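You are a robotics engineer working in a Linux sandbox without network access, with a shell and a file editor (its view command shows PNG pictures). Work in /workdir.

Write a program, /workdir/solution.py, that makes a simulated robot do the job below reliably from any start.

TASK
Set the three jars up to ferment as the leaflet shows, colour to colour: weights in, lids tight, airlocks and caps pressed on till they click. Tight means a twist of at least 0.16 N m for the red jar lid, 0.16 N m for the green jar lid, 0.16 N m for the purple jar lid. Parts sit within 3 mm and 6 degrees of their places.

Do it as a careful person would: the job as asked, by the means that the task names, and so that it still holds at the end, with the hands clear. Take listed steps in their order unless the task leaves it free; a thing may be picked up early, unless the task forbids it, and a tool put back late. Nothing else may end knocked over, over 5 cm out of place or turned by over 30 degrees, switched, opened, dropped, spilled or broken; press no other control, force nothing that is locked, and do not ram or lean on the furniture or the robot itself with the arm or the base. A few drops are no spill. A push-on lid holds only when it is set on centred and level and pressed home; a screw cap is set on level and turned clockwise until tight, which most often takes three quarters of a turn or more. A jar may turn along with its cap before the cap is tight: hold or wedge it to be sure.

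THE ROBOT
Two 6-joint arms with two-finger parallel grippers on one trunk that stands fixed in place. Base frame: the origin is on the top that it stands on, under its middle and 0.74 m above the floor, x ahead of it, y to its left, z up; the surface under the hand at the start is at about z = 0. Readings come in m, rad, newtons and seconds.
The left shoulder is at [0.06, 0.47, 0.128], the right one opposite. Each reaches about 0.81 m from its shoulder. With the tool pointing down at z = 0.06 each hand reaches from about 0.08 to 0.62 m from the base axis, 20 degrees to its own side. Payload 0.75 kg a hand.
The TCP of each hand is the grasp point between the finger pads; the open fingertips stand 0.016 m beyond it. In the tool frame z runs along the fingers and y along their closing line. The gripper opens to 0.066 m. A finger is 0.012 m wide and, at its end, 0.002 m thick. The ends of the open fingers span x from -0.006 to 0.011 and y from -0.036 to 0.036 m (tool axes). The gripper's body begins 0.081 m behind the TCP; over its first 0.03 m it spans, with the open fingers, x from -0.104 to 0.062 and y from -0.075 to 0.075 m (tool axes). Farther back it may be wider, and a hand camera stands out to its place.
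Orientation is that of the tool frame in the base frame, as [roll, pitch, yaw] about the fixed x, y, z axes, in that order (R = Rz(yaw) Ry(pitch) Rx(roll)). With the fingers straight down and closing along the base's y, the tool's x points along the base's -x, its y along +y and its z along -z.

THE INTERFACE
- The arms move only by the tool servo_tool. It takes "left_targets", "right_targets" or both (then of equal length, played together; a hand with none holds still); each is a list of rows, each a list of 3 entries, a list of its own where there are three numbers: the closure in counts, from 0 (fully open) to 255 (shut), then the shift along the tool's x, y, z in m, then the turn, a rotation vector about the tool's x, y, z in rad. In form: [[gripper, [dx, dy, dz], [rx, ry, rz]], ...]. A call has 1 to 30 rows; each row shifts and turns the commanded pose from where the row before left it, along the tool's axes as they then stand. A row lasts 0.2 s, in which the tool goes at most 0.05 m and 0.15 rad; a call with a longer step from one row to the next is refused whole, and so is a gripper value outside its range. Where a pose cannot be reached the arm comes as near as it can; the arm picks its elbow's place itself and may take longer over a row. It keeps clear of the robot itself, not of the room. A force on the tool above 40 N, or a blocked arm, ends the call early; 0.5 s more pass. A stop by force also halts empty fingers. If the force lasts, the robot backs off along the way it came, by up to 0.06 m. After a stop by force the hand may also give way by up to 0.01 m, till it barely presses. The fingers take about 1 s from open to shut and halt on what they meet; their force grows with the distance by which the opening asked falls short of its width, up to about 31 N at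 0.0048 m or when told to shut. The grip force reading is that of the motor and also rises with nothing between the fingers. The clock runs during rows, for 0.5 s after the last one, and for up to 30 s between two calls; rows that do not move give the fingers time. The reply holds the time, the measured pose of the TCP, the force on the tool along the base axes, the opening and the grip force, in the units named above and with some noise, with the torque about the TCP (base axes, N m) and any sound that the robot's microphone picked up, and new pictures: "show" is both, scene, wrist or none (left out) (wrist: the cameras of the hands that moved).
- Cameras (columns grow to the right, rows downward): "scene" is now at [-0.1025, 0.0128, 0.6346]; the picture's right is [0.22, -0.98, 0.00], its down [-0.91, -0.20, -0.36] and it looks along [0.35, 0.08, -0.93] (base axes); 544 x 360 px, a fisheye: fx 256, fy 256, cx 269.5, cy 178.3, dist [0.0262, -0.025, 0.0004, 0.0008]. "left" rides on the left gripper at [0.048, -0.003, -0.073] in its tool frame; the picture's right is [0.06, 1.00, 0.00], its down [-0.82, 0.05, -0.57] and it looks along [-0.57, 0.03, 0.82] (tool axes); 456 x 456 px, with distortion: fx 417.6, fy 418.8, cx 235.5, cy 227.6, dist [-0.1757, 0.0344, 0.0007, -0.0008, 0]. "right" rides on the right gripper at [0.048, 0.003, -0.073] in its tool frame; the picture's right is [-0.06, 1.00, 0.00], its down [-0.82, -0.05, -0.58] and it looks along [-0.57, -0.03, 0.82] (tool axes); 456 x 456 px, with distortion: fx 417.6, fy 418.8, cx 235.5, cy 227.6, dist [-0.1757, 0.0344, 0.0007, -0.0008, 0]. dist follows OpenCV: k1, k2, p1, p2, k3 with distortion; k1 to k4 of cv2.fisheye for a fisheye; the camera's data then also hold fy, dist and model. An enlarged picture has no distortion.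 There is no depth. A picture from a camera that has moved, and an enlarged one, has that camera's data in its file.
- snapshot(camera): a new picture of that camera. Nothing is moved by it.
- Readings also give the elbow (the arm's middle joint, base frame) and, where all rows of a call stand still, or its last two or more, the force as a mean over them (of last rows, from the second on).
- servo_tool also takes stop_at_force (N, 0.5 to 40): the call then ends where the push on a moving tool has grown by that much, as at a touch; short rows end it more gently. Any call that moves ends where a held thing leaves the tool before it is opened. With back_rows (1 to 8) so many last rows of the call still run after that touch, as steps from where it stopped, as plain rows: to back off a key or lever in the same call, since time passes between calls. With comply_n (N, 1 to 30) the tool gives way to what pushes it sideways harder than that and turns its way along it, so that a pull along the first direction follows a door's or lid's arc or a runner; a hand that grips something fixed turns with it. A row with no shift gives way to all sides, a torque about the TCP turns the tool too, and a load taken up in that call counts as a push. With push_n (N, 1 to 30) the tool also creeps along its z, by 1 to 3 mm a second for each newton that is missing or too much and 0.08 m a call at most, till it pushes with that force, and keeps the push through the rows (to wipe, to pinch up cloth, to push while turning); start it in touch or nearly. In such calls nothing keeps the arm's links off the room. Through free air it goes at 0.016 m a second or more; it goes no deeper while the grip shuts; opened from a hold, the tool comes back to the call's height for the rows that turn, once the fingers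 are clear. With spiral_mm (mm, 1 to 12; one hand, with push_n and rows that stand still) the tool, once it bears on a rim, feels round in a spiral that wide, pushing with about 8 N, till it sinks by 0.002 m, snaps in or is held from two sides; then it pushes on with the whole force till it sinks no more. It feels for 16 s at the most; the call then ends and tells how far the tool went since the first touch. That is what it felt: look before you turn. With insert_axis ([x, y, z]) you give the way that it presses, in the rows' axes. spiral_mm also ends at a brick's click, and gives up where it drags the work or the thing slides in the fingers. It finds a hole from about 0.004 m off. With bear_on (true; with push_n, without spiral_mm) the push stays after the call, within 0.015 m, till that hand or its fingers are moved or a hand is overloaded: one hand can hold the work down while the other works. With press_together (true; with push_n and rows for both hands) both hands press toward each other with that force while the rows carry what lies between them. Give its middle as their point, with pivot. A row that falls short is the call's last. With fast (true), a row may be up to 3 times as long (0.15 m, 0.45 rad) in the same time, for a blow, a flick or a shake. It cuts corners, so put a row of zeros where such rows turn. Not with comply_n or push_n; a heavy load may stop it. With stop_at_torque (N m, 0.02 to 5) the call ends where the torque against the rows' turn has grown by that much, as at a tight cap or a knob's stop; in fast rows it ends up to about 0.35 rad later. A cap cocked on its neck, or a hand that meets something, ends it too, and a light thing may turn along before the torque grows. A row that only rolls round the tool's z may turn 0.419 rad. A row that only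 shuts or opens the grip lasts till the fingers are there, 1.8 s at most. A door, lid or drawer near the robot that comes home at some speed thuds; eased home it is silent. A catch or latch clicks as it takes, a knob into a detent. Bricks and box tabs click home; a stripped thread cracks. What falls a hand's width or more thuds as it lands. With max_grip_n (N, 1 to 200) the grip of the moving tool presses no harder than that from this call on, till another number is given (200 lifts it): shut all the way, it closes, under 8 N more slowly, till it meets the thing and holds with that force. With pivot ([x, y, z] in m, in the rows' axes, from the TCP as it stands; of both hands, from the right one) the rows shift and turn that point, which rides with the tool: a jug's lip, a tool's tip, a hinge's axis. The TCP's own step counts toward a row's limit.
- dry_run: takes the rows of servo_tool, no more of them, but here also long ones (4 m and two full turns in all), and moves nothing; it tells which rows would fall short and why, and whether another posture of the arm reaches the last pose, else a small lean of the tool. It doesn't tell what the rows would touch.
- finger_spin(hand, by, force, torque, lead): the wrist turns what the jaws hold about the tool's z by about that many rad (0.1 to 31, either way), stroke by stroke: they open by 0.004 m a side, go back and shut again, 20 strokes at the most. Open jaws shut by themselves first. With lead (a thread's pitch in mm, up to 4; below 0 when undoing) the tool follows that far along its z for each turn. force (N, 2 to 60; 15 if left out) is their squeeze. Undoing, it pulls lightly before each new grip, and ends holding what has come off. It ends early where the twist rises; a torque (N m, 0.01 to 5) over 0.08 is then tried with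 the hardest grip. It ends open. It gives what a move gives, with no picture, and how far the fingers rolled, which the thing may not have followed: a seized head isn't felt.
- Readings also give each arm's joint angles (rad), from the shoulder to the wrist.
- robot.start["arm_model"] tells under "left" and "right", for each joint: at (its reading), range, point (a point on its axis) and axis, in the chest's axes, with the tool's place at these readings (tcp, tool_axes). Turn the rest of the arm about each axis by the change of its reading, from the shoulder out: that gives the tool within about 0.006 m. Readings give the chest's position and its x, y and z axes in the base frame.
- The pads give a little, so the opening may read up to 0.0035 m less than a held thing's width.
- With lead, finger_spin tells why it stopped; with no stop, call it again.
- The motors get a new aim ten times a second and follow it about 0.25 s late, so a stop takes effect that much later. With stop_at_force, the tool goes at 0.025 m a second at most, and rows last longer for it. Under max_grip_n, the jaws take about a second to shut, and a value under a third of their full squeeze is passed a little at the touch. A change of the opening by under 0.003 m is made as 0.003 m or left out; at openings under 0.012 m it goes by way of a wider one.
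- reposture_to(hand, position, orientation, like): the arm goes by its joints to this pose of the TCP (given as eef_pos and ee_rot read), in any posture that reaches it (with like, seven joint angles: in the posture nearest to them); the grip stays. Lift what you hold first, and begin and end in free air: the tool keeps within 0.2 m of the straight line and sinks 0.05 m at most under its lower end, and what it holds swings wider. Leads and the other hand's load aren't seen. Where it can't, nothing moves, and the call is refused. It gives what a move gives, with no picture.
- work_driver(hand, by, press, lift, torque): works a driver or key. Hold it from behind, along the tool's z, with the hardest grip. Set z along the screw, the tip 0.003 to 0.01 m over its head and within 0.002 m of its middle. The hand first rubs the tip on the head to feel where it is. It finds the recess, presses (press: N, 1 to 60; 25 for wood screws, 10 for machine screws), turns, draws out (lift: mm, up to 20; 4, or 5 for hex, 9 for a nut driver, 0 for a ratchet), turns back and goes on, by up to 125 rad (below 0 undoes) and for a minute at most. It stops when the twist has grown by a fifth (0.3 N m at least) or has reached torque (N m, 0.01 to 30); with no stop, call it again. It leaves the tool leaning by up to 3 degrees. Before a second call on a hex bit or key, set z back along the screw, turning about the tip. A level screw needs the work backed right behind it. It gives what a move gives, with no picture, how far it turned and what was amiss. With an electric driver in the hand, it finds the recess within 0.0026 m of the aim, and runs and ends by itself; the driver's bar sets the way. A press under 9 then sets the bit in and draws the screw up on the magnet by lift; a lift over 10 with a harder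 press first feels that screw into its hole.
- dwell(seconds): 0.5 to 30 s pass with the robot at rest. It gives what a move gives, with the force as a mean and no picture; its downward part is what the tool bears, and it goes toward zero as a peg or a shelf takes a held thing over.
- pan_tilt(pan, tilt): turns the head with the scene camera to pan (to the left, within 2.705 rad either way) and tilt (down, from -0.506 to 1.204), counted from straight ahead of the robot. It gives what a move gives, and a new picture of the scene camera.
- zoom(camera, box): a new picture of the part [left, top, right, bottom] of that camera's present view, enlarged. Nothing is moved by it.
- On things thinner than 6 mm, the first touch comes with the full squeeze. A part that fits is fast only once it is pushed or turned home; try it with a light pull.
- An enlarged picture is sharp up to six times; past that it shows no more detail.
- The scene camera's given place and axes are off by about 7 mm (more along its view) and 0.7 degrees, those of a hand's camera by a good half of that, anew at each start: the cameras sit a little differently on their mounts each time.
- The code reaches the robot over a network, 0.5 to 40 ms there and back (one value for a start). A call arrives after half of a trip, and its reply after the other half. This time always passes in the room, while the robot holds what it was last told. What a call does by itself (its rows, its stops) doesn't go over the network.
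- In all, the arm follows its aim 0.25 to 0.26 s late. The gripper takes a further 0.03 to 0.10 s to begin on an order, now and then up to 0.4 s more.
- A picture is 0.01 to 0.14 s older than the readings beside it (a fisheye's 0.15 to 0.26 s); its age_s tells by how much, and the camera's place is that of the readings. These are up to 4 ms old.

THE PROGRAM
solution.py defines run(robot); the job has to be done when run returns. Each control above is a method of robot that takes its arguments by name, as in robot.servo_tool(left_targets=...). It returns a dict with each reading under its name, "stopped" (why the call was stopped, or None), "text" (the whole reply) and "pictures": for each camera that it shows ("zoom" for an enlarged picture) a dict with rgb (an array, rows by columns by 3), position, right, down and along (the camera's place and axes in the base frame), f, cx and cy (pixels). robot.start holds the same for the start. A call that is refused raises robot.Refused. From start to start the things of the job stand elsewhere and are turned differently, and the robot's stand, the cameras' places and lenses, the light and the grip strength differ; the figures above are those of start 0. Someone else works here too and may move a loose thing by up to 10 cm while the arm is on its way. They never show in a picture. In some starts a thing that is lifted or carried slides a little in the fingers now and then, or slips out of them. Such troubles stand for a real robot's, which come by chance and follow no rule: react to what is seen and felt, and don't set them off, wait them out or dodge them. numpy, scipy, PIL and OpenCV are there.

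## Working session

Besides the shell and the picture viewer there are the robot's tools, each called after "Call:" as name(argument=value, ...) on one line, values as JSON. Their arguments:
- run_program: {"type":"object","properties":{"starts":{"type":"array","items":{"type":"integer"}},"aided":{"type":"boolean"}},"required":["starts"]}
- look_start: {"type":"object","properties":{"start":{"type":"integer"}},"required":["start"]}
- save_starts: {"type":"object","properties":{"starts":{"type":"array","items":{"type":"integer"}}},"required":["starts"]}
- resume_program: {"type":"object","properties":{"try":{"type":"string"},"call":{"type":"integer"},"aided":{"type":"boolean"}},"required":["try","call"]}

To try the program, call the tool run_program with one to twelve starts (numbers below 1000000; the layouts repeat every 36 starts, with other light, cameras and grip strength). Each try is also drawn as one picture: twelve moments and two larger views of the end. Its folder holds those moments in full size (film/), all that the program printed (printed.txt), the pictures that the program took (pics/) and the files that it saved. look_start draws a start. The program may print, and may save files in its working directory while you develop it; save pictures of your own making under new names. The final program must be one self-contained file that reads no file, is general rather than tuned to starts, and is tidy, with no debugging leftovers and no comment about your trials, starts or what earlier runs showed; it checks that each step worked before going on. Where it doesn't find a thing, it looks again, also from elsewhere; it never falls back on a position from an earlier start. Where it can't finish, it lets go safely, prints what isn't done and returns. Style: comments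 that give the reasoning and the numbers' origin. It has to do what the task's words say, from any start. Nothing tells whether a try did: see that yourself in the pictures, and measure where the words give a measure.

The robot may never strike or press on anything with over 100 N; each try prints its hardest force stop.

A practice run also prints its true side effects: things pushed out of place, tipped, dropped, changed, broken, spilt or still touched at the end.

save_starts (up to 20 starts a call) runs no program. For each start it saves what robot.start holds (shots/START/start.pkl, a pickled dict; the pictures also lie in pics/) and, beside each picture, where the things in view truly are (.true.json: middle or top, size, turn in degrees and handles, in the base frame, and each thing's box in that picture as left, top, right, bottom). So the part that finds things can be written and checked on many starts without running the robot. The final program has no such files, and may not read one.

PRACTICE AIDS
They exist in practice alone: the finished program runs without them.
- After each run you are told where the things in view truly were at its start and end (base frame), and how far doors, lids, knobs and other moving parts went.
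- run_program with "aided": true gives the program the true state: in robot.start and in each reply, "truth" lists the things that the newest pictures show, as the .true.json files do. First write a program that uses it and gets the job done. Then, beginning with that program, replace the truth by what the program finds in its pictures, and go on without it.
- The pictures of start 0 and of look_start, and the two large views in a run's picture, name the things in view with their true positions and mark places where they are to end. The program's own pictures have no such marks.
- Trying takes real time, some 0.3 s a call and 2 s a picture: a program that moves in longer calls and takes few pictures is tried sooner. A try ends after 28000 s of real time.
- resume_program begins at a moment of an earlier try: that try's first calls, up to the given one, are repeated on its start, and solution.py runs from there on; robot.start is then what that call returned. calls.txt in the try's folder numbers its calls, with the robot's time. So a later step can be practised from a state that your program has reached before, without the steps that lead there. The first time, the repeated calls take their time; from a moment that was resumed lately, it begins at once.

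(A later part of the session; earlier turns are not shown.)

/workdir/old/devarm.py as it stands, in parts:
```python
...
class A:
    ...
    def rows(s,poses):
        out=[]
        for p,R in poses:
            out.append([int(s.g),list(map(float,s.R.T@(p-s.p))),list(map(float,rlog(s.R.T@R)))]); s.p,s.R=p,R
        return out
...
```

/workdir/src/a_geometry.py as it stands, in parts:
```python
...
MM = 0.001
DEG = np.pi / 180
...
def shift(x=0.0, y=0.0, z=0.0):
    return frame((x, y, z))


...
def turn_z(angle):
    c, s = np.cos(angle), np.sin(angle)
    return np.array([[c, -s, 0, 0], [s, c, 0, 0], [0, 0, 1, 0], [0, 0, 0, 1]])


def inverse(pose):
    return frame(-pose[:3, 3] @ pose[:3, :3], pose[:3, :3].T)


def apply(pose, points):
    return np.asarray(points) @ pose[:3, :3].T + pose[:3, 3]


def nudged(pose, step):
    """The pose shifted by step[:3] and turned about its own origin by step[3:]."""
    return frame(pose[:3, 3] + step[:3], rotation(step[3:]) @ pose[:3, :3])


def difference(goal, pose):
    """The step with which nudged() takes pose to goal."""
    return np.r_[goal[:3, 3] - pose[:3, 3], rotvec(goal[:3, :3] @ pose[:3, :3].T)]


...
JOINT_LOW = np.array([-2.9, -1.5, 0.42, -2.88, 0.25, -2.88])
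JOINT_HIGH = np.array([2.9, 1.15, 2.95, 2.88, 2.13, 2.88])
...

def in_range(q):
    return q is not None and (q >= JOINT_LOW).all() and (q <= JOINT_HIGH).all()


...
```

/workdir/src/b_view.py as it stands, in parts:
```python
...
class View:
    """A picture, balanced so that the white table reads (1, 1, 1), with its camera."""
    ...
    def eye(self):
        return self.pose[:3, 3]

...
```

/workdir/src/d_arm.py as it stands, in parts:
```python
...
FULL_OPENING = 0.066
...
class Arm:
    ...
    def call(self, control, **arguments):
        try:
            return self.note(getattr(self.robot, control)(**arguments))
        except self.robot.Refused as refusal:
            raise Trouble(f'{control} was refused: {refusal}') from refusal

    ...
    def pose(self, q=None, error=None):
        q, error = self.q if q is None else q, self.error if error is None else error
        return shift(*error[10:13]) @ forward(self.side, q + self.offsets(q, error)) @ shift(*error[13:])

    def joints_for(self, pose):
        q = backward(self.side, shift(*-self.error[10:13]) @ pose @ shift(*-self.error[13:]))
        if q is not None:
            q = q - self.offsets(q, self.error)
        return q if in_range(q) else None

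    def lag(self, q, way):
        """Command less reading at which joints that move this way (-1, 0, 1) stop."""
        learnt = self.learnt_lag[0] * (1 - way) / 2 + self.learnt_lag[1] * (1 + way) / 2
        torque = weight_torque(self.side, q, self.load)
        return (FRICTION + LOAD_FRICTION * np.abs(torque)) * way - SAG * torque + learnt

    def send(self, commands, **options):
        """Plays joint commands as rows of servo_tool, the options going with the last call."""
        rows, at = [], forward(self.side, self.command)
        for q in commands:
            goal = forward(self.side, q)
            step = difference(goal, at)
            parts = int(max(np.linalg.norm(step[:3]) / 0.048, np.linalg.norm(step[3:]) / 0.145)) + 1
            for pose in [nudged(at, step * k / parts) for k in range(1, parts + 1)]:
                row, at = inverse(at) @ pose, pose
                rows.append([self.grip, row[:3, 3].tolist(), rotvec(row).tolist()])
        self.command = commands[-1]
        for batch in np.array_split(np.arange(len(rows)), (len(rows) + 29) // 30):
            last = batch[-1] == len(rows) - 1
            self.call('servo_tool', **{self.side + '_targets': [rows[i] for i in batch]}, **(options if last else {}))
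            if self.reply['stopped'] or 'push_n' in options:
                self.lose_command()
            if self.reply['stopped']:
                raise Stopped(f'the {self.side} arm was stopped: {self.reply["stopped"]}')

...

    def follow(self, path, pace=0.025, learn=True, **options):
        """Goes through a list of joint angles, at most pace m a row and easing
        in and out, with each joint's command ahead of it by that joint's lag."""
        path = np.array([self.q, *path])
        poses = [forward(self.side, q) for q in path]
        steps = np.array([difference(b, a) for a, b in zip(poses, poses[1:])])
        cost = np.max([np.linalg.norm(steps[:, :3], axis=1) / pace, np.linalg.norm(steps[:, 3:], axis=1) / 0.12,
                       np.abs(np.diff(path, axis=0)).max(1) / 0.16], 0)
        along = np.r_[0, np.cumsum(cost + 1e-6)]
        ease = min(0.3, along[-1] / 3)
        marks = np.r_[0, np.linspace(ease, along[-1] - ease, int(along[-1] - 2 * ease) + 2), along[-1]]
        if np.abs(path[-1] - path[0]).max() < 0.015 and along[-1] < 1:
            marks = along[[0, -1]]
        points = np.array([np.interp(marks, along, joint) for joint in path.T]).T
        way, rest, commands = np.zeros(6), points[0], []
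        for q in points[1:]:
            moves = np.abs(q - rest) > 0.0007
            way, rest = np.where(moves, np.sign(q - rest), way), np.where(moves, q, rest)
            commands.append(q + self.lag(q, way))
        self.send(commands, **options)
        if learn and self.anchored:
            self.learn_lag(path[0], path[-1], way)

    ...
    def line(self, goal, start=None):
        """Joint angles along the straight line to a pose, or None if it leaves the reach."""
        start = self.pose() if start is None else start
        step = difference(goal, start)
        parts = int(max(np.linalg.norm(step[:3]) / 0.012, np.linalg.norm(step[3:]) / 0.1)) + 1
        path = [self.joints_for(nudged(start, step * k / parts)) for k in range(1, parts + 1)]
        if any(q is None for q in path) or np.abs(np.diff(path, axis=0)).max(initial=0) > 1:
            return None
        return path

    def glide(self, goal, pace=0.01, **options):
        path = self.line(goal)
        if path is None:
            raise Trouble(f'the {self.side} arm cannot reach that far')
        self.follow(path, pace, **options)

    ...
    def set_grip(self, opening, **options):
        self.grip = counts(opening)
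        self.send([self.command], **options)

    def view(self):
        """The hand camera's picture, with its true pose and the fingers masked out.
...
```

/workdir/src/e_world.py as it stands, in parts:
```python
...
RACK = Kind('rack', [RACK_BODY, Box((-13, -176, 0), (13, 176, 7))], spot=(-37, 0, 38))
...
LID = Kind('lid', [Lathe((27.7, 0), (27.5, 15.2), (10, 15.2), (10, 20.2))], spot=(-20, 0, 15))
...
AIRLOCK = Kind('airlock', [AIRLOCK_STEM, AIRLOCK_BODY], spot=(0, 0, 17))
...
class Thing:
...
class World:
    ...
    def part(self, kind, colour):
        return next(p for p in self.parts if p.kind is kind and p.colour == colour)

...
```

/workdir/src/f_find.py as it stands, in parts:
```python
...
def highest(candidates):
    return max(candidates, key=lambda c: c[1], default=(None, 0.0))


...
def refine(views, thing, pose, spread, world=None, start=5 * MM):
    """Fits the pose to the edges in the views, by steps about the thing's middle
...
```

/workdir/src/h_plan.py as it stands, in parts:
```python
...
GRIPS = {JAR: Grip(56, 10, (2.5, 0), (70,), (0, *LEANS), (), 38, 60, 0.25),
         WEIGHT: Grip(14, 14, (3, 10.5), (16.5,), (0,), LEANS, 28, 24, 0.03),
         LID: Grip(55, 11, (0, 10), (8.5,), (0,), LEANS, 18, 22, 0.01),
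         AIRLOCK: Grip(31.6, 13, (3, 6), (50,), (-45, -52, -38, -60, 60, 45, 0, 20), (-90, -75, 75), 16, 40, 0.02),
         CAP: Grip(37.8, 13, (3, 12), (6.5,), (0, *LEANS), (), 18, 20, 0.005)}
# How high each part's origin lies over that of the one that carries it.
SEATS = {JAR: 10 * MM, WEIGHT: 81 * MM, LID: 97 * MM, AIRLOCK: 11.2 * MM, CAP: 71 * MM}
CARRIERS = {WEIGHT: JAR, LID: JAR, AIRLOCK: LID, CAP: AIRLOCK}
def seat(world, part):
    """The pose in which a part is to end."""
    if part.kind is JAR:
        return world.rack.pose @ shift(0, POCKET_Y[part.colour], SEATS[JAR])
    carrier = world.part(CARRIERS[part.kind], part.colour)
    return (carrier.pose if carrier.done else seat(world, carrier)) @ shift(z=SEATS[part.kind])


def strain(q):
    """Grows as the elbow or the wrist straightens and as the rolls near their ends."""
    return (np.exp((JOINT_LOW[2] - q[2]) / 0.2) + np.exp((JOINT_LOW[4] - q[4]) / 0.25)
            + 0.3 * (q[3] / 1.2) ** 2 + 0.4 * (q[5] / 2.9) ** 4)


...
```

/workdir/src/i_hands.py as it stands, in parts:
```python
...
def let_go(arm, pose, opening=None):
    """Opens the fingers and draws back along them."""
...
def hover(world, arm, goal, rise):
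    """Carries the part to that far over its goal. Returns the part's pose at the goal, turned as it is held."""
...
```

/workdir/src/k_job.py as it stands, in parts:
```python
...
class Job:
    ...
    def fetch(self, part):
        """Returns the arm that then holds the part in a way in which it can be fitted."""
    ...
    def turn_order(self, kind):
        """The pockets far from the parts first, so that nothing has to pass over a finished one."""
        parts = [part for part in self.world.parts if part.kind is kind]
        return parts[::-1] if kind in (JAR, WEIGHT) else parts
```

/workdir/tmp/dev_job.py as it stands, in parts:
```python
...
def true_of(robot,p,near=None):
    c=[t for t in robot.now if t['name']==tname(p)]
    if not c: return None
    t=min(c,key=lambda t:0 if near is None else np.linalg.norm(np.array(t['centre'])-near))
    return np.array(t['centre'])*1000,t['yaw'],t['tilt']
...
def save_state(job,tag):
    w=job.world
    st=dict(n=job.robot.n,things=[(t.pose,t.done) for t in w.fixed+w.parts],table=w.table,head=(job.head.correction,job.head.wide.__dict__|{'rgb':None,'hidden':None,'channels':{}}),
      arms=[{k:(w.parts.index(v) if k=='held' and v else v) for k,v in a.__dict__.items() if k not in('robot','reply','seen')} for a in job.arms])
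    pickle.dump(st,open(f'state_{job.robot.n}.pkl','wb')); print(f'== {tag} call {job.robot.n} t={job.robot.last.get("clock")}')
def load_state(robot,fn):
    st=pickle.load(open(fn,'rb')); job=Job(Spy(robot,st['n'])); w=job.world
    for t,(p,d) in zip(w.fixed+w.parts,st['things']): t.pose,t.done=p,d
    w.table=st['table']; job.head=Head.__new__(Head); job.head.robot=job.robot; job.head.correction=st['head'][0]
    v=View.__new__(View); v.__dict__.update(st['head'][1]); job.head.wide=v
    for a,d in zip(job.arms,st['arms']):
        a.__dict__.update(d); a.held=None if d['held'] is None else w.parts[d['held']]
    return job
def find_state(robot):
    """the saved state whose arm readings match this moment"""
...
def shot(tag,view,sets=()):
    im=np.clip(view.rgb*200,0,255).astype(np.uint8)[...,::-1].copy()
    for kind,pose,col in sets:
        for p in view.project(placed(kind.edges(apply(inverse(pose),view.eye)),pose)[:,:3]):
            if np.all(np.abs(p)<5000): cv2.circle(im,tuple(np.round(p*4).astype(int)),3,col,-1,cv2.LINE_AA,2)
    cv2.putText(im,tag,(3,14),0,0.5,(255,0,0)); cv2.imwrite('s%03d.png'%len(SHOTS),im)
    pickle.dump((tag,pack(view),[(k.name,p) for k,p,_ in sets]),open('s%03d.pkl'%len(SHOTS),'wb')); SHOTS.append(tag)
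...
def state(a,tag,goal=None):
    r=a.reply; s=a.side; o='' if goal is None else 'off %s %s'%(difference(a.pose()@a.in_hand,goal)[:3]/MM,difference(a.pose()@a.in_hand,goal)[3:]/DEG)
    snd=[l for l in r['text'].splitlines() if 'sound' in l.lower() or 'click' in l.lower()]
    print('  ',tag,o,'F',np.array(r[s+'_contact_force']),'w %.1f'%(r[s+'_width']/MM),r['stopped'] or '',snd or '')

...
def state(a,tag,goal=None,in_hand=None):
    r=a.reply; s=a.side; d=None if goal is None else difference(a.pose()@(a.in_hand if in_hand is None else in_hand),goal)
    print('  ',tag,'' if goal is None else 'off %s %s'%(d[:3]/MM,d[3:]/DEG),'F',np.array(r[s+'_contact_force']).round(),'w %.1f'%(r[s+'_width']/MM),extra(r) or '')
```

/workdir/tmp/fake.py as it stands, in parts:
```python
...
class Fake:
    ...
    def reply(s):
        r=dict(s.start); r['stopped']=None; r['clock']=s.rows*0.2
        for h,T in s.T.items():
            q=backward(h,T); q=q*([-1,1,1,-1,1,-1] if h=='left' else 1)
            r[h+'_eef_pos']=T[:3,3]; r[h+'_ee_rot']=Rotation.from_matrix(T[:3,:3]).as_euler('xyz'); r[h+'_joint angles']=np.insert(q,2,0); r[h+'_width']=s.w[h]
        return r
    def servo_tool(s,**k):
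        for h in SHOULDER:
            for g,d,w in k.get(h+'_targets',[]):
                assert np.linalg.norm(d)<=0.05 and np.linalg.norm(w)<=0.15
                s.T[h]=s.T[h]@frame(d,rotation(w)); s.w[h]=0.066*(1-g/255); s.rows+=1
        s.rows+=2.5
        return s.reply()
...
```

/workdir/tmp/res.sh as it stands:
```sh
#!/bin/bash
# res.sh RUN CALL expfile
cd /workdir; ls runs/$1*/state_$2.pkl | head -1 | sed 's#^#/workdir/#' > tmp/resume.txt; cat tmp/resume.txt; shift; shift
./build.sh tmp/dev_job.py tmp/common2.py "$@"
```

```bash
cd /workdir && head -62 runs/023_start14/printed.txt | cut -c1-200
```

```text
resume /workdir/runs/021_start14/state_238.pkl [np.float64(0.0051), np.float64(0.012)]
q [-50.3  20.8  76.7  -4.1  81.   -7.3]
   h10 off [0.  0.3 9.9] [-0.4 -0.1  0. ] F [ 5. -5.  8.] T [21. 24. -4.] lag [-0. -2. -4.  4.  8. -4.] w 53.8 
   h6 off [0.2 0.  7.1] [-0.4 -0.1  0.1] F [ 3. -4.  7.] T [39. 32. -5.] lag [ 0. -1. -1.  4.  6. -3.] w 53.8 
   h4 off [-0.2  0.4  5.1] [-0.3  0.   0.1] F [-11.  14.  -3.] T [-17.  -8.  -2.] lag [ -0.  -1. -17.   4.  10.  -3.] w 53.8 
   true (array([349., 106., 124.]), 68.0, 0)
   t20 off [-0.5  0.1  4.9] [ -0.2   0.1 -19.1] F [-10.  13.  -4.] T [-40. -17.  10.] lag [  1.  -5. -12.   4.   6.  12.] w 53.8 
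   true (array([349., 106., 124.]), 49.0, 0)
   t40 off [-0.8  0.2  4.7] [ -0.2   0.2 -39.3] F [-5.  6.  1.] T [8. 7. 3.] lag [  3.  -6. -11.   3.   5.  11.] w 53.8 
   true (array([349., 105., 123.]), 29.0, 0)
   t60 off [-0.6  0.1  4.4] [ -0.3   0.1 -59.4] F [ 3. -6.  8.] T [49. 47.  2.] lag [  3.  -7. -11.   3.   8.   9.] w 53.8 
   true (array([350., 105., 123.]), 9.0, 0)
   t80 off [-0.5  0.6  4.1] [ -0.4   0.2 -79.6] F [-4.  3.  1.] T [-3.  1.  1.] lag [  3.  -7. -11.   3.   7.   6.] w 53.8 
   true (array([350., 105., 123.]), -11.0, 0)
   t100 off [-0.3  1.   3.9] [ -0.4   0.4 -99.5] F [-9. 10. -2.] T [-20. -24.   9.] lag [  3.  -8. -11.   3.   5.   9.] w 53.8 
   true (array([350., 105., 123.]), -31.0, 0)
   t120 off [0.1 1.1 3.8] [  -0.4    0.4 -119.3] F [-4.  4.  2.] T [-6.  2.  7.] lag [  4.  -8. -11.   2.   5.  12.] w 53.8 
   true (array([350., 105., 123.]), -51.0, 0)
   t140 off [0.5 1.3 3.6] [  -0.5    0.6 -139.3] F [-3.  2.  3.] T [ 7. 22.  6.] lag [  4.  -9. -10.   2.   3.  12.] w 53.8 
   true (array([350., 104., 122.]), -71.0, 0)
   t160 off [1.  1.3 3.4] [  -0.5    0.8 -159.3] F [-5.  6. -1.] T [-9.  7.  5.] lag [  4.  -9. -11.  -0.   3.  14.] w 53.8 
   true (array([350., 104., 122.]), -91.0, 0)
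   back off [ 1.9 -0.1  3.1] [  0.5  -0.6 135.5] F [-10.  11.  -4.] T [-23. -26.   0.] lag [  4. -10. -10.  -1.   4.  -1.] w 65.8 
   shut off [ 1.8 -0.5  3.2] [  0.6  -0.4 135.7] F [-7.  7. -0.] T [  4. -17.   6.] lag [  3. -10. -10.   3.   5.   1.] w 53.6 
   t180 off [ 2.1 -0.6  3. ] [  0.4  -0.5 116.4] F [-1.  2.  2.] T [11. 30.  6.] lag [  3. -10. -10.  -1.   5.  14.] w 53.6 
   true (array([350., 105., 122.]), -109.0, 0)
   t200 off [ 1.6 -1.1  2.9] [ 0.4 -0.3 96.2] F [-4.  4.  0.] T [-2. -1.  6.] lag [  3. -10. -10.   1.   5.  10.] w 53.6 
   true (array([350., 105., 122.]), -130.0, 0)
   t220 off [ 1.3 -1.3  2.6] [ 0.4 -0.2 76.3] F [-7.  9. -1.] T [-36. -35.   9.] lag [  3. -12.  -9.   1.   5.  11.] w 53.6 
   true (array([350., 104., 122.]), -149.0, 1)
   t240 off [ 0.8 -1.4  2.5] [ 0.3 -0.1 56.3] F [-9. 10. -1.] T [-36. -36.   9.] lag [  3. -12.  -9.   1.   5.  11.] w 53.6 
   true (array([350., 104., 121.]), -169.0, 1)
   t260 off [ 0.3 -1.4  2.3] [ 0.3 -0.  36.4] F [-9. 11.  0.] T [-40. -41.   9.] lag [  3. -12.  -9.   1.   5.  13.] w 53.6 
   true (array([350., 104., 121.]), 171.0, 1)
   t280 off [-0.2 -1.2  2.1] [ 0.3  0.1 16.4] F [-2.  4.  0.] T [-7.  9.  6.] lag [  4. -13.  -8.  -0.   4.  15.] w 53.6 
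   true (array([350., 104., 121.]), 151.0, 1)
   t300 off [-0.8 -0.8  1.9] [ 0.2  0.2 -3.4] F [-5.  6.  0.] T [-18. -11.   7.] lag [  4. -14.  -8.   1.   3.  17.] w 53.6 
   true (array([350., 104., 121.]), 131.0, 1)
   t320 off [-0.9 -0.4  1.6] [  0.2   0.3 -23.7] F [-4.  7. -0.] T [-27.  -7.   7.] lag [  4. -14.  -9.  -0.   4.  13.] w 53.6 
   true (array([350., 104., 121.]), 111.0, 1)
   t340 off [-0.9  0.3  1.5] [  0.1   0.5 -43.7] F [-9. 11. -0.] T [-37. -22.   9.] lag [  4. -14.  -9.   0.   4.  13.] w 53.6 
   true (array([350., 104., 120.]), 91.0, 1)
   t360 off [-0.6  0.4  1.2] [  0.    0.6 -63.7] F [ 3. -2.  3.] T [35. 36.  5.] lag [  4. -16.  -8.   0.   3.  13.] w 53.6 
   true (array([349., 104., 120.]), 71.0, 1)
   t380 off [-0.3  1.   1. ] [ -0.1   0.7 -83.5] F [-2.  3.  0.] T [-3.  6. 11.] lag [  4. -15.  -9.   0.   4.  16.] w 53.6 
   true (array([349., 104., 120.]), 51.0, 1)
   t400 off [0.2 1.2 0.7] [  -0.2    0.8 -103.5] F [-1.  2.  0.] T [ 0.  6. 10.] lag [  4. -16.  -9.   0.   4.  16.] w 53.6 
   true (array([349., 104., 120.]), 31.0, 1)
   t420 off [0.7 1.5 0.6] [  -0.3    1.  -123.8] F [ 2. -2.  1.] T [27. 32.  4.] lag [  4. -16. -10.  -1.   4.  11.] w 53.6 
   true (array([349., 104., 120.]), 10.0, 1)
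   t440 off [1.2 1.4 0.5] [  -0.5    1.  -143.7] F [ 1. -0. -0.] T [27. 28.  3.] lag [  4. -16. -10.  -1.   5.  11.] w 53.6 
   true (array([350., 104., 119.]), -9.0, 0)
   t460 off [1.7 1.1 0.2] [  -0.6    1.1 -163.6] F [-3.  4. -0.] T [-9.  1. 10.] lag [  4. -16. -11.  -1.   6.  14.] w 53.6 
   true (array([350., 105., 119.]), -29.0, 0)
   back off [ 1.8 -1.1  0.6] [  0.8  -0.7 135.1] F [-3.  4. -1.] T [-21. -18.  -3.] lag [  5. -17.  -8.   0.   6.  -8.] w 65.8 
   shut off [ 2.1 -1.2  0.6] [  0.7  -0.6 135.5] F [-5.  5.  1.] T [-25. -31.   3.] lag [  4. -17.  -8.   1.   7.  -1.] w 54.1 
   t480 off [ 1.2 -1.9  0.6] [  0.8  -0.4 116.1] F [-4.  5.  1.] T [-30.   3.   5.] lag [  5. -17.  -7.   2.   5.  10.] w 54.1 
   true (array([350., 105., 119.]), -47.0, 0)
   t500 off [ 0.7 -2.1  0.4] [ 0.8 -0.2 96. ] F [-6.  5. -0.] T [-36.  -5.   9.] lag [  5. -17.  -8.   3.   5.   8.] w 54.1 
   true (array([351., 105., 118.]), -67.0, 0)
   t520 off [ 0.3 -2.1  0.2] [ 0.8 -0.1 76.2] F [ 2. -3.  5.] T [ 9.  9. 11.] lag [  5. -18.  -7.   3.   4.  10.] w 54.1 
   true (array([351., 105., 118.]), -87.0, 1)
```

```bash
cd /workdir
python - <<'EOF'
import re
s=open('/workdir/src/d_arm.py').read()
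s=s.replace('''        """Plays joint commands as rows of servo_tool, the options going with the last call."""''','''        """Plays joint commands as rows of servo_tool."""''')
s=s.replace('''            last = batch[-1] == len(rows) - 1
            self.call('servo_tool', **{self.side + '_targets': [rows[i] for i in batch]}, **(options if last else {}))
''','''            self.call('servo_tool', **{self.side + '_targets': [rows[i] for i in batch]}, **options)
''')
s=s.replace('''    def follow(self, path, pace=0.025, learn=True, **options):
        """Goes through a list of joint angles, at most pace m a row and easing
        in and out, with each joint's command ahead of it by that joint's lag."""''','''    def follow(self, path, pace=0.025, spin=0.12, learn=True, **options):
        """Goes through a list of joint angles, at most pace m and spin rad a row and
        easing in and out, with each joint's command ahead of it by that joint's lag."""''')
s=s.replace("np.linalg.norm(steps[:, 3:], axis=1) / 0.12,","np.linalg.norm(steps[:, 3:], axis=1) / spin,")
s=s.replace('''    def joints_for(self, pose):
''','''    def joints_for(self, pose, slack=0.0):
''').replace("return q if in_range(q) else None","return q if in_range(q, slack) else None")
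s=s.replace("path = [self.joints_for(nudged(start, step * k / parts)) for k in range(1, parts + 1)]","path = [self.joints_for(nudged(start, step * k / parts), 0.06) for k in range(1, parts + 1)]")
open('/workdir/src/d_arm.py','w').write(s)
s=open('/workdir/src/a_geometry.py').read()
s=s.replace('''def in_range(q):
    return q is not None and (q >= JOINT_LOW).all() and (q <= JOINT_HIGH).all()''','''def in_range(q, slack=0.0):
    return q is not None and (q >= JOINT_LOW - slack).all() and (q <= JOINT_HIGH + slack).all()''')
open('/workdir/src/a_geometry.py','w').write(s)
s=open('/workdir/src/h_plan.py').read()
s=s.replace("WEIGHT: 81 * MM","WEIGHT: 84 * MM")
open('/workdir/src/h_plan.py','w').write(s)
EOF
cat > src/j_fit.py <<'EOF'


# ------------------------------------------------------------------ fitting

def height_over(arm, goal):
    return (arm.pose() @ arm.in_hand)[2, 3] - goal[2, 3]


def lower(arm, goal, height, pace=0.004):
    """Moves the held part to that height over its goal, if nothing is in the way. Returns the height reached."""
    arm.glide(shift(z=height) @ goal @ inverse(arm.in_hand), pace, learn=False)
    return height_over(arm, goal)


# A lid goes down its thread by this much a radian, and starts this far over its seat.
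THREAD_LEAD, THREAD_START = 3.7 * MM / (2 * np.pi), 5 * MM


def stroke(world, arm, axis, way, lead):
    """Joint angles for turning the hand about a lid's axis (way 1: clockwise) as far as the arm easily goes."""
    path, tool = [arm.q], inverse(axis) @ arm.pose()
    for angle in way * np.arange(6, 360, 6) * DEG:
        q = arm.joints_for(axis @ turn_z(-angle) @ shift(z=-lead * angle) @ tool)
        if q is None or np.abs(q - path[-1]).max() > 0.3 or strain(q) > max(strain(path[0]), 1.2):
            break
        path.append(q)
    return path[1:]


def twist(arm):
    return arm.reply[arm.side + '_wrist_torque'][2]


def screw_lid(world, arm):
    lid = arm.held
    goal = hover(world, arm, seat(world, lid), GRIPS[LID].rise)
    lower(arm, goal, THREAD_START + 5 * MM)
    start = lower(arm, goal, THREAD_START - 3 * MM, 0.003)
    state(arm, 'set', goal)
    turned = 0.0
    for _ in range(20):
        before = arm.pose()
        path = stroke(world, arm, goal, 1, THREAD_LEAD)
        try:
            if len(path) > 2:
                arm.follow(path, 0.01, 0.07, learn=False, stop_at_torque=0.2)
            stopped = False
        except Stopped:
            stopped = True
        turned += -difference(arm.pose(), before)[5] % (2 * np.pi) if len(path) > 2 else 0
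        state(arm, f'stroke {len(path)} turned {turned / DEG:.0f}', goal)
        if stopped:
            for k in range(2):
                q = arm.command + np.eye(6)[5] * 0.03
                arm.send([q, q, q])
                state(arm, 'proof', goal)
            break
        arm.set_grip(FULL_OPENING)
        arm.follow(stroke(world, arm, goal, -1, 0), learn=False)
        state(arm, 'back', goal)
        arm.set_grip(0)
    let_go(arm, seat(world, lid))
    lid.done = True
EOF
cat > tmp/exp4.py <<'EOF'
def experiment(robot):
    job=load_state(robot,find_state(robot)); w=job.world; R=job.robot
    a=[a for a in job.arms if a.held][0]; p=a.held
    screw_lid(w,a); v=a.view(); shot('after',v,[(LID,p.pose,(0,0,255))]); print('   true',true_of(R,p))
    for p in job.turn_order(LID):
        if p.done: continue
        save_state(job,str(p))
        a=job.fetch(p); print(a.side, 'tilt',np.arccos(-a.in_hand[2,2])/DEG)
        screw_lid(w,a); v=a.view(); shot('after',v,[(LID,p.pose,(0,0,255))]); print('   true',true_of(R,p))
    for p in job.turn_order(AIRLOCK):
        save_state(job,str(p))
        a=job.fetch(p); print(a.side, 'tilt',np.arccos(-a.in_hand[2,2])/DEG)
        goal=hover(w,a,seat(w,p),GRIPS[AIRLOCK].rise); state(a,'hover',goal)
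        v=a.view(); print('   true',true_of(R,p),apply(a.pose()@a.in_hand,AIRLOCK.middle)/MM); shot('hover',v,[(AIRLOCK,a.pose()@a.in_hand,(0,255,0)),(LID,w.part(LID,p.colour).pose,(0,0,255))])
        save_state(job,'hover'); break
EOF
tmp/res.sh 021 238 tmp/exp4.py
```

```text
/workdir/runs/021_start14/state_238.pkl
```

Call:
resume_program(try="021_start14", call=238, aided=true)

```text
start 14: the program ran to its end; ended at 679 s after 100 calls; force stops 0; side effects: none; picture: runs/024_start14/film.png
truly, at the start (base frame, m): jar of peppers middle [0.171, 0.065, 0.055], turned -3.0 degrees; glass weight middle [0.428, 0.072, 0.012], turned 10.0 degrees; jar of pickles middle [0.552, 0.387, 0.055], turned -95.0 degrees; glass weight middle [0.418, 0.26, 0.012], turned -151.0 degrees; jar of beets middle [0.313, 0.256, 0.055], turned 143.0 degrees; glass weight middle [0.177, 0.322, 0.012], turned -168.0 degrees; red jar lid middle [0.157, -0.324, 0.011], turned 60.0 degrees; red airlock middle [0.276, -0.468, 0.016], turned -132.0 degrees; red airlock cap middle [0.25, 0.047, 0.007], turned 94.0 degrees; green jar lid middle [0.216, -0.113, 0.011], turned -167.0 degrees; green airlock middle [0.448, -0.181, 0.016], turned 141.0 degrees; green airlock cap middle [0.296, -0.211, 0.007], turned -105.0 degrees; purple jar lid middle [0.32, -0.321, 0.011], turned -77.0 degrees; purple airlock middle [0.498, -0.304, 0.016], turned -14.0 degrees; purple airlock cap middle [0.235, -0.247, 0.007], turned 81.0 degrees; leaflet middle [0.632, 0.106, 0.133], turned -82.0 degrees
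truly, at the end (base frame, m): jar of peppers middle [0.35, 0.105, 0.065], turned -1.0 degrees; jar of pickles middle [0.35, 0.0, 0.065], turned -2.0 degrees; jar of beets middle [0.35, -0.105, 0.065], turned -2.0 degrees; glass weight middle [0.352, 0.106, 0.106], turned -98.0 degrees; red jar lid middle [0.35, 0.105, 0.123], turned -143.0 degrees; red airlock middle [0.276, -0.468, 0.016], turned -132.0 degrees; red airlock cap middle [0.25, 0.047, 0.007], turned 94.0 degrees; green jar lid middle [0.35, 0.0, 0.118], turned -80.0 degrees; green airlock middle [0.448, -0.181, 0.016], turned 141.0 degrees; green airlock cap middle [0.296, -0.211, 0.007], turned -105.0 degrees; purple jar lid middle [0.35, -0.105, 0.118], turned 169.0 degrees; purple airlock middle [0.498, -0.304, 0.016], turned -14.0 degrees; purple airlock cap middle [0.235, -0.247, 0.007], turned 81.0 degrees; airlock block middle [0.42, -0.325, 0.011], turned -90.0 degrees
 [-0. -8. -7. -8. -3. -9.] w 65.8 
   stroke 54 turned 486 off [2.7 1.9 6.1] [  -0.4   -0.5 -162.7] F [-12. -20.  -1.] T [ 18. -25.   8.] lag [ -5. -11.  -1.  -6.  -6.   3.] w 54.5 
   back off [3.5 2.  5.7] [  0.4  -0.  160.7] F [-12. -24.  -6.] T [29. -8.  0.] lag [ -1. -16.   8.  -8.  -9. -10.] w 65.5 
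   stroke 54 turned 543 off [ 2.8 -2.4  5. ] [  0.3  -0.5 104.1] F [ 6. 11.  2.] T [-33.  -6.  -3.] lag [ -3. -31.   4.  -5.  -9.   2.] w 53.6 ['stopped in row 17 (right hand): the torque grew by the amount asked; the commanded pose is now the measured one']
   proof off [ 3.1 -2.2  4.8] [  0.2  -0.5 103.3] F [5. 8. 3.] T [-20.  22.  14.] lag [ -3. -31.   4.  -3.  -7.  18.] w 53.6 
   proof off [ 3.1 -2.3  4.8] [  0.1  -0.5 103. ] F [ 8. 13.  6.] T [-22.  28.  61.] lag [ -4. -31.   3.  -2.  -6.  42.] w 53.6 
   true (array([350.,   0., 118.]), -80.0, 0)
== purple lid call 295 t=567.4
  sight purple lid [-1.3  1.5  1.3]
  hold purple lid w=54.5 share 0.73 [-0.3  0.3  0.4] [ 0.5  0.7 -0. ]
right tilt 0.8599338268542774
  hold purple lid w=54.5 share 0.74 [ 0.2 -0.4  0. ] [0.  0.2 0. ]
   set off [-0.5  2.1 13.1] [ 1.  -0.7  0.1] F [-1.  2. 20.] T [-14.  11.  -9.] lag [-6. 18. 10. -4. -8. -8.] w 54.5 
   stroke 28 turned 168 off [ 1.1 -1.8 11.1] [  -1.    -2.  -167.5] F [ -9. -13.  -4.] T [  9. -29.  15.] lag [-4. -6. -9.  4. -3.  9.] w 54.5 
   back off [ 1.1 -1.7 10.5] [  1.1   1.8 156.5] F [ -8. -11.  -2.] T [ 0.  3. -5.] lag [ 1. -7. -8.  1. -2. -2.] w 65.5 
   stroke 54 turned 491 off [ 1.3 -0.2  6.5] [  -0.8   -2.4 -167.2] F [-5. -7.  2.] T [ 5. 12.  9.] lag [ -4.  -3. -14.   1.   2.   6.] w 54.1 
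   back off [ 2.  -0.9  4.9] [  1.    2.5 156.9] F [-6. -8. -1.] T [-1.  7. -3.] lag [ -1.  -6. -13.   3.   4.  -4.] w 66.0 
   stroke 54 turned 532 off [ 0.5 -2.1  4.6] [  1.5   1.5 116.5] F [-4. -3. -2.] T [ 15. -29.  -4.] lag [ -1. -21.  -6.  -1.  -1.  -2.] w 53.8 ['stopped in row 12 (right hand): the torque grew by the amount asked; the commanded pose is now the measured one']
   proof off [ 0.5 -2.   4.6] [  1.3   1.5 115.3] F [-3. -5. -2.] T [23. -2.  8.] lag [ -2. -22.  -6.   1.  -1.   7.] w 53.8 
   proof off [ 0.5 -2.   4.6] [  1.3   1.5 114.4] F [1. 0. 1.] T [12. 16. 30.] lag [ -2. -22.  -5.   1.  -1.  21.] w 54.1 
   true (array([ 350., -105.,  118.]), 169.0, 0)
== red airlock call 332 t=663.1
  sight red airlock [-1.2  0.5  2.4]
CRASH Trouble('the red airlock needs another grip') approach:1342 < pick:1367 < fetch:1529 < experiment:1639 < run:1610
```

```bash
cd /workdir && head -30 runs/024_start14/printed.txt | cut -c1-260; ls runs/024_start14/s*.png; cat tmp/sh.py
```

```text
resume /workdir/runs/021_start14/state_238.pkl [np.float64(0.0051), np.float64(0.012)]
  hold red lid w=53.8 share 0.57 [-2.7 -0.1  1.4] [ 0.   6.8 -0. ]
   set off [ 1.1 -1.9  6.7] [-0.4 -0.4 -0. ] F [ 6. -8. 16.] T [ 57.  53. -11.] lag [ 5. -1.  6.  2.  1.  3.] w 53.8 
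   stroke 28 turned 168 off [-0.4  2.2  6.7] [  -0.1    0.4 -167.8] F [-11.  14.  -3.] T [  2. -20.   3.] lag [  0.  -2. -15.  -1.   7.   9.] w 53.8 
   back off [-1.1 -0.7  4.8] [ -0.3  -0.  155.7] F [-13.  16.  -6.] T [-30. -31.  -3.] lag [  9.  -5. -17.   0.  14.  -2.] w 65.8 
   stroke 54 turned 225 off [ 0.1 -0.4  5.1] [-0.3 -0.4 98.9] F [-3.  4. -0.] T [-25.  -3.  -9.] lag [  4. -24.  -9.   1.   6.   2.] w 54.3 ['stopped in row 16 (left hand): the torque grew by the amount asked; the commanded pose is now the measured one']
   proof off [-0.1 -0.7  5.2] [-0.1 -0.3 97.8] F [-7. 10. -4.] T [-32. -32.   1.] lag [  4. -24.  -9.   3.   5.  11.] w 54.3 
   proof off [ 0.1 -0.7  5.1] [ 0.2 -0.2 96.1] F [-7.  9. -5.] T [-30. -30.   6.] lag [  3. -24.  -9.   4.   6.  11.] w 54.3 
   true (array([350., 105., 123.]), -143.0, 0)
== green lid call 258 t=466.6
  sight green lid [-3.3 -0.3  0.9]
  hold green lid w=54.7 share 0.79 [-0.6 -0.2  0.4] [-0.2  0.4  0. ]
right tilt 0.4898357096812086
  hold green lid w=54.7 share 0.79 [-0.5  0.3  0.1] [-0.1 -0.3  0. ]
   set off [-0.4  1.6 12.6] [ 1.2 -0.6  0. ] F [2. 6. 1.] T [ 25. -19.  -3.] lag [ -8. -34.  12. -11.  -5.  -1.] w 54.7 
   stroke 27 turned 162 off [ 2.4 -1.2 11. ] [  -0.7   -1.8 -162. ] F [-16. -27.  -8.] T [ 14. -38.   4.] lag [ -4. -21.  20.  -3. -21.   6.] w 54.7 
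   back off [ 2.4 -0.2 10. ] [  0.6   0.6 161.2] F [-10. -19.  -5.] T [20. -2.  1.] lag [-0. -8. -7. -8. -3. -9.] w 65.8 
   stroke 54 turned 486 off [2.7 1.9 6.1] [  -0.4   -0.5 -162.7] F [-12. -20.  -1.] T [ 18. -25.   8.] lag [ -5. -11.  -1.  -6.  -6.   3.] w 54.5 
   back off [3.5 2.  5.7] [  0.4  -0.  160.7] F [-12. -24.  -6.] T [29. -8.  0.] lag [ -1. -16.   8.  -8.  -9. -10.] w 65.5 
   stroke 54 turned 543 off [ 2.8 -2.4  5. ] [  0.3  -0.5 104.1] F [ 6. 11.  2.] T [-33.  -6.  -3.] lag [ -3. -31.   4.  -5.  -9.   2.] w 53.6 ['stopped in row 17 (right hand): the torque grew by the amount asked; the commanded pose is now the measured one']
   proof off [ 3.1 -2.2  4.8] [  0.2  -0.5 103.3] F [5. 8. 3.] T [-20.  22.  14.] lag [ -3. -31.   4.  -3.  -7.  18.] w 53.6 
   proof off [ 3.1 -2.3  4.8] [  0.1  -0.5 103. ] F [ 8. 13.  6.] T [-22.  28.  61.] lag [ -4. -31.   3.  -2.  -6.  42.] w 53.6 
   true (array([350.,   0., 118.]), -80.0, 0)
== purple lid call 295 t=567.4
  sight purple lid [-1.3  1.5  1.3]
  hold purple lid w=54.5 share 0.73 [-0.3  0.3  0.4] [ 0.5  0.7 -0. ]
right tilt 0.8599338268542774
  hold purple lid w=54.5 share 0.74 [ 0.2 -0.4  0. ] [0.  0.2 0. ]
   set off [-0.5  2.1 13.1] [ 1.  -0.7  0.1] F [-1.  2. 20.] T [-14.  11.  -9.] lag [-6. 18. 10. -4. -8. -8.] w 54.5 
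   stroke 28 turned 168 off [ 1.1 -1.8 11.1] [  -1.    -2.  -167.5] F [ -9. -13.  -4.] T [  9. -29.  15.] lag [-4. -6. -9.  4. -3.  9.] w 54.5 
runs/024_start14/s000.png
runs/024_start14/s001.png
runs/024_start14/s002.png
runs/024_start14/s003.png
runs/024_start14/s004.png
runs/024_start14/s005.png
runs/024_start14/s006.png
runs/024_start14/s007.png
runs/024_start14/s008.png
runs/024_start14/s009.png
runs/024_start14/s010.png
# montage of a run's sNNN.png: sh.py run first last [cols] [w]
import sys,glob,cv2,numpy as np
fs=sorted(glob.glob(glob.glob(f'/workdir/runs/{sys.argv[1]}*')[0]+'/s[0-9]*.png'))
sel=sys.argv[2]
fs=[fs[int(i)] for i in sel.split(',')] if ',' in sel else fs[int(sel.split(':')[0] or 0):int(sel.split(':')[1] or 999)]
cols=int(sys.argv[3]) if len(sys.argv)>3 else 4; w=int(sys.argv[4]) if len(sys.argv)>4 else 400
ims=[cv2.resize(cv2.imread(f),(w,w),interpolation=cv2.INTER_AREA if w<456 else cv2.INTER_CUBIC) for f in fs]
cols=min(cols,len(ims))
while len(ims)%cols: ims.append(ims[0]*0)
cv2.imwrite('/workdir/tmp/g.png',np.vstack([np.hstack(ims[r:r+cols]) for r in range(0,len(ims),cols)]))
```

```bash
cd /workdir && python tmp/sh.py 024 0:11 4 456
```

```text
(no output)
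```

View /workdir/tmp/g.png

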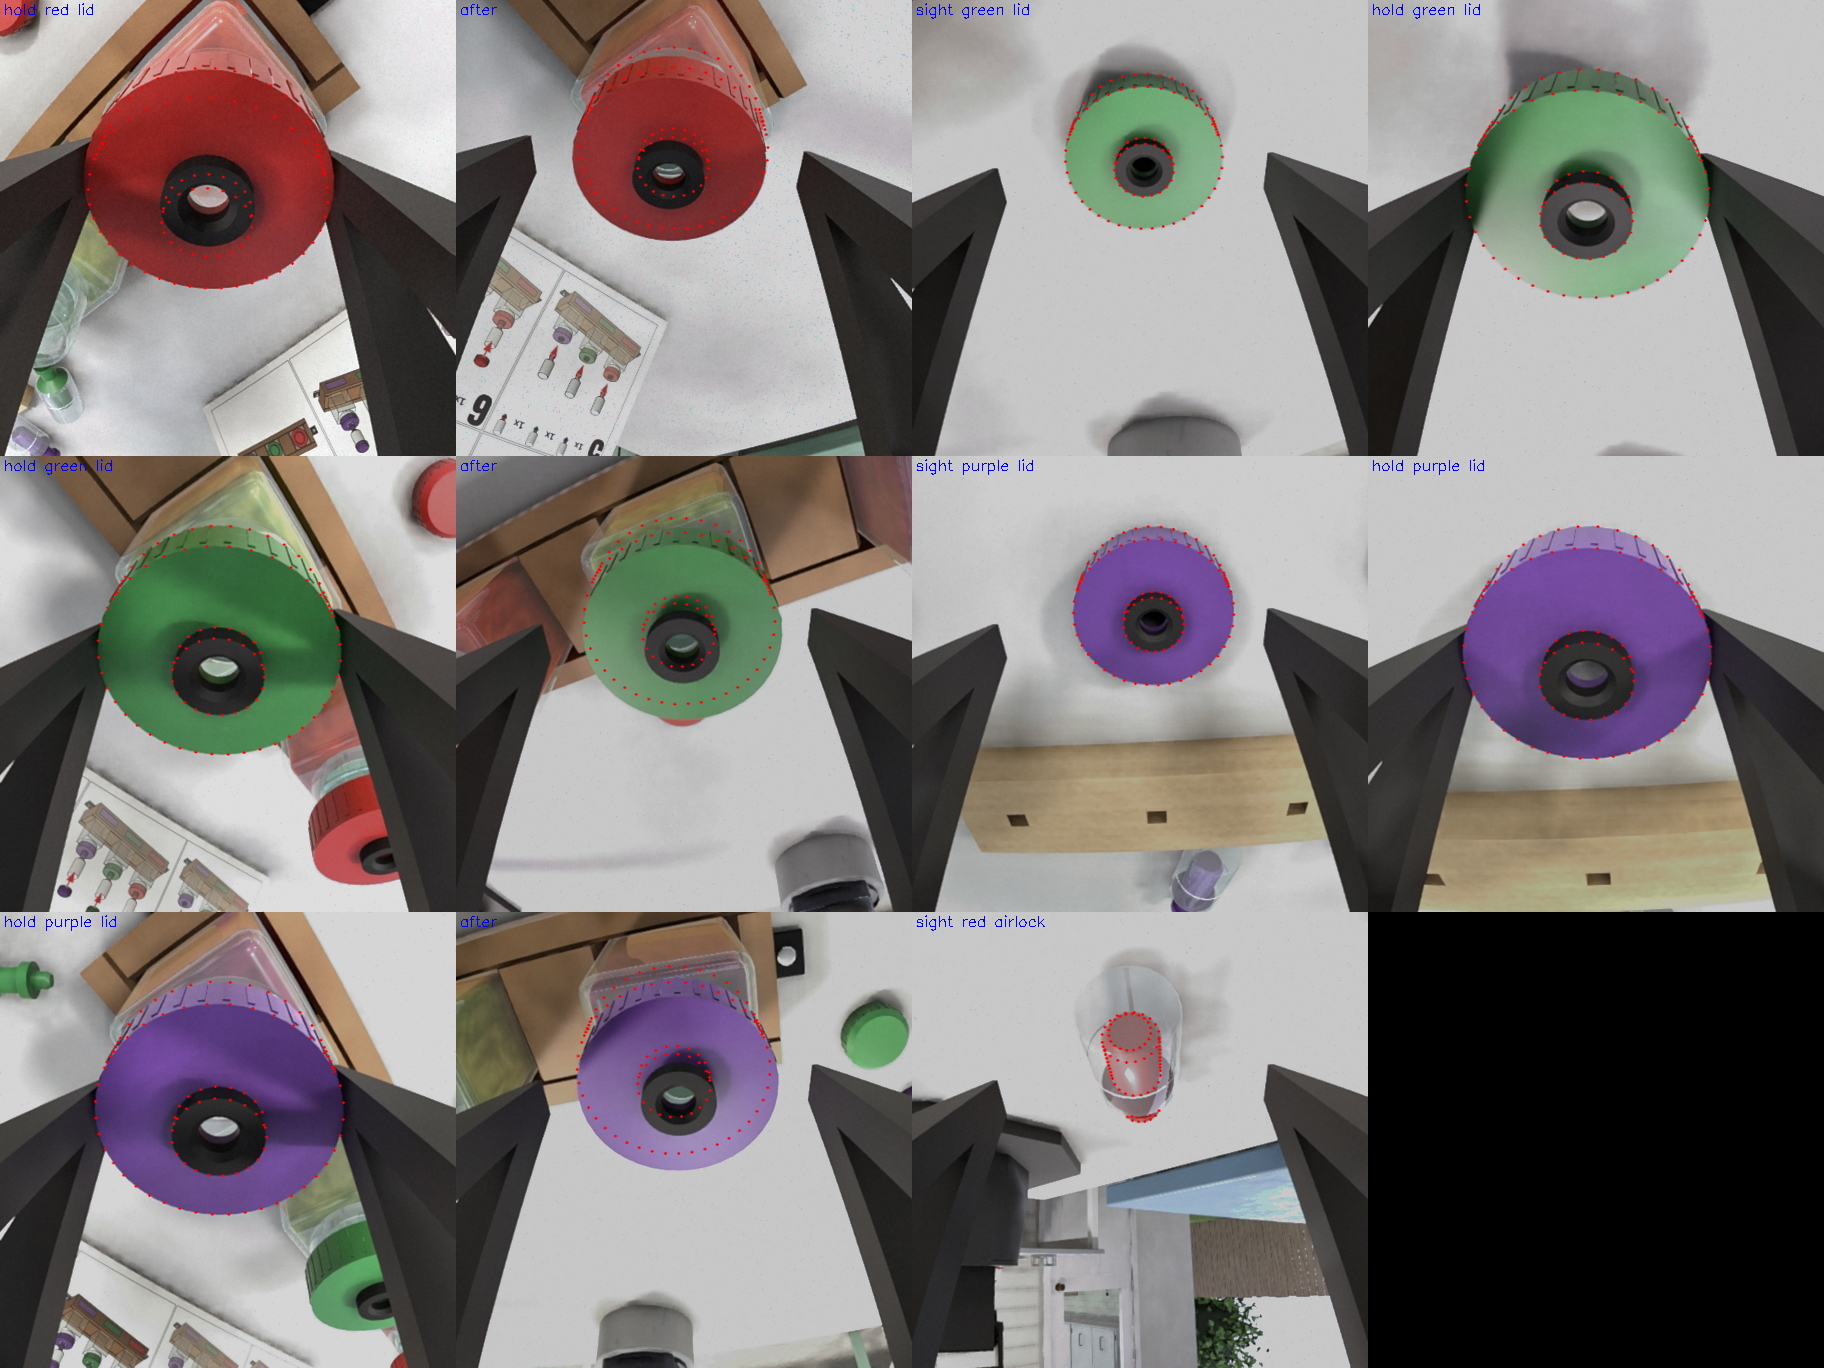

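```bash
cd /workdir && cat tmp/dv.py; cat > tmp/an21.py <<'EOF'
exec(open('/workdir/tmp/dv.py').read())
import pickle
np.set_printoptions(precision=1,suppress=True,linewidth=200)
st=pickle.load(open('runs/024_start14/state_332.pkl','rb'))
for a in st['arms']: print(a['side'],'off',a['error'][:6]/DEG,'sag',(a['error'][6:10]/DEG).round(2).tolist(),a['error'][10:]/MM,'mount',a['mount'][:3]/MM,a['mount'][3:]/DEG)
rack=Thing(RACK,'rack',st['things'][0][0]); print(rack.pose[:3,3]/MM)
def unpack(d):
    v=View.__new__(View); v.__dict__.update(d); v.rgb=v.rgb.astype(np.float32); v.hidden=v.hidden.astype(np.float32); return v
for n,c in ((1,'red'),(5,'green'),(9,'purple')):
    tag,d,sets=pickle.load(open(f'runs/024_start14/s{n:03d}.pkl','rb')); v=unpack(d)
    t=Thing(LID,c); p0=sets[0][1]
    p,sh=highest(refine([v],t,shift(z=z)@p0,np.array([5*MM,5*MM,6*MM,.01,.01,.001])) for z in (0,0.003,0.006))
    print(c,sh,difference(p,p0)[:3]/MM,'q',v.q/DEG)
EOF
python tmp/an21.py
```

```text
import pickle,json,glob,sys,time
for _f in sorted(glob.glob('/workdir/src/[a-y]_*.py')): exec(compile(open(_f).read(),_f,'exec'))
np.set_printoptions(precision=3,suppress=True,linewidth=200)
def truths(s):
    seen={}
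    for c in ['scene','left','right']:
        for t in json.load(open(f'/workdir/shots/{s%36}/pics/000_{c}.true.json'))['things']:
            seen[(t['name'],tuple(t['centre']))]=t
    return list(seen.values())
def img8(v,gain=200): return np.clip(v.rgb*gain,0,255).astype(np.uint8)[...,::-1].copy()
def draw(v,sets,scale=1,crop=None,gain=200):
    im=img8(v,gain); o=np.zeros(2)
    if crop is not None:
        c=np.maximum(np.array(crop,int),0); im=im[c[1]:c[3],c[0]:c[2]]; o=c[:2]
    im=cv2.resize(im,None,fx=scale,fy=scale,interpolation=cv2.INTER_CUBIC if scale>1 else cv2.INTER_AREA)
    for uv,col in sets:
        for p in uv:
            if np.all(np.abs(p)<5000): cv2.circle(im,tuple(np.round(((p-o+0.5)*scale-0.5)*4).astype(int)),4,col,-1,cv2.LINE_AA,2)
    return im
def montage(ims,cols,name='/workdir/tmp/g.png',w=None):
    if w: ims=[cv2.resize(i,(w,int(i.shape[0]*w/i.shape[1])),interpolation=cv2.INTER_AREA) for i in ims]
    H=max(i.shape[0] for i in ims);W=max(i.shape[1] for i in ims)
    ims=[cv2.copyMakeBorder(i,0,H-i.shape[0],0,W-i.shape[1],0) for i in ims]
    while len(ims)%cols: ims.append(ims[0]*0)
    cv2.imwrite(name,np.vstack([np.hstack(ims[r:r+cols]) for r in range(0,len(ims),cols)]))
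def load_map(s):
    log=pickle.load(open(f'/workdir/runs/012_start{s}/log.pkl','rb'))
    return table_map([t['pictures']['zoom'] for t in log['tiles']]),log
SS=(2,8,14,18,20,23,24,26,28,34)
def mkview(d):
    v=View.__new__(View); v.__dict__.update(d); v.rgb=v.rgb.astype(np.float32); v.hidden=v.hidden.astype(np.float32); v.channels={}; return v
left off [-1.6  0.8  0.8  4.   1.3  0.8] sag [-0.03, -0.23, -0.12, 0.01] [-0.7 -0.7  0.9  0.3 -0.8  0.9] mount [ 0.4  5.  -3. ] [-0.4 -0.1 -0.5]
right off [-1.9 -0.8  1.3  4.8 -0.4 -1.2] sag [0.05, -0.28, -0.67, -0.5] [-13.6  -1.4  -3.7  -0.8   1.9  -3.3] mount [ 3.2  4.2 -1.4] [0.  0.1 0.3]
[340.9  -0.5   0. ]
red 0.8269230769230769 [ 1.3 -0.   5. ] q [ -54.5   22.5   72.     2.6   86.  -108. ]
green 0.8076923076923077 [-1.3 -0.5  6.7] q [  59.4   48.6   28.8   -4.6  102.6 -101.5]
purple 0.7884615384615384 [-1.3 -0.9  7.3] q [  52.4   25.8   69.2   -4.    88.2 -120.9]
```

```bash
cd /workdir && cat tmp/an17.py | head -60; python - <<'EOF'
import pickle
log=pickle.load(open('/workdir/runs/013_start14/log.pkl','rb'))
for k,v in log.items():
    print(k,type(v), len(v) if hasattr(v,'__len__') else '', list(v.keys()) if isinstance(v,dict) else '')
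EOF
ls runs/014_start14 runs/013_start14 | head -40
```

```text
exec(open('/workdir/tmp/dv.py').read()); exec(open('/workdir/tmp/dev_common.py').read())
ims=[]; want=sys.argv[1].split(',')
for s in (14,18,23,24):
    log=pickle.load(open(f'runs/013_start{s}/log.pkl','rb'))
    for side in SHOULDER:
        for name,pose,d in log[side]['looks']:
            c,k=name.split()
            if k not in want: continue
            v=mkview(d); kind={x.name:x for x in (JAR,WEIGHT,LID,AIRLOCK,CAP)}[k]; p=Thing(kind,c); w=World(); t=time.time()
            P,sc=search(v,p,w,v.hidden*0,pose[:3,3],0.035)
            if P is None: print(s,name,'none'); continue
            Q,q=refine([v],p,P,resting(kind,3*MM),start=3*MM)
            yaw=(np.arctan2(Q[1,0],Q[0,0])-np.arctan2(pose[1,0],pose[0,0]))/DEG
            print(s,name,'%.2f %.2f'%(sc,q),(apply(Q,kind.middle)-pose[:3,3]-[0,0,0.016 if kind is AIRLOCK else kind.middle[2]])/MM,'%.1f'%((yaw+45)%90-45) if kind is JAR else '','%.1fs'%(time.time()-t))
            e=placed(kind.edges(apply(inverse(Q),v.eye)),Q)
            ims.append(draw(v,[(v.project(e[:,:3]),(0,0,255))],1))
montage(ims[:12],4)
truth <class 'list'> 16 
left <class 'dict'> 4 ['views', 'error', 'mount', 'looks']
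right <class 'dict'> 4 ['views', 'error', 'mount', 'looks']
lags <class 'list'> 47 
rack <class 'numpy.ndarray'> 4 
runs/013_start14:
calls.txt
film
film.png
log.pkl
pics
printed.txt
solution.py

runs/014_start14:
calls.txt
film
film.png
pics
printed.txt
solution.py
state_48.pkl
```

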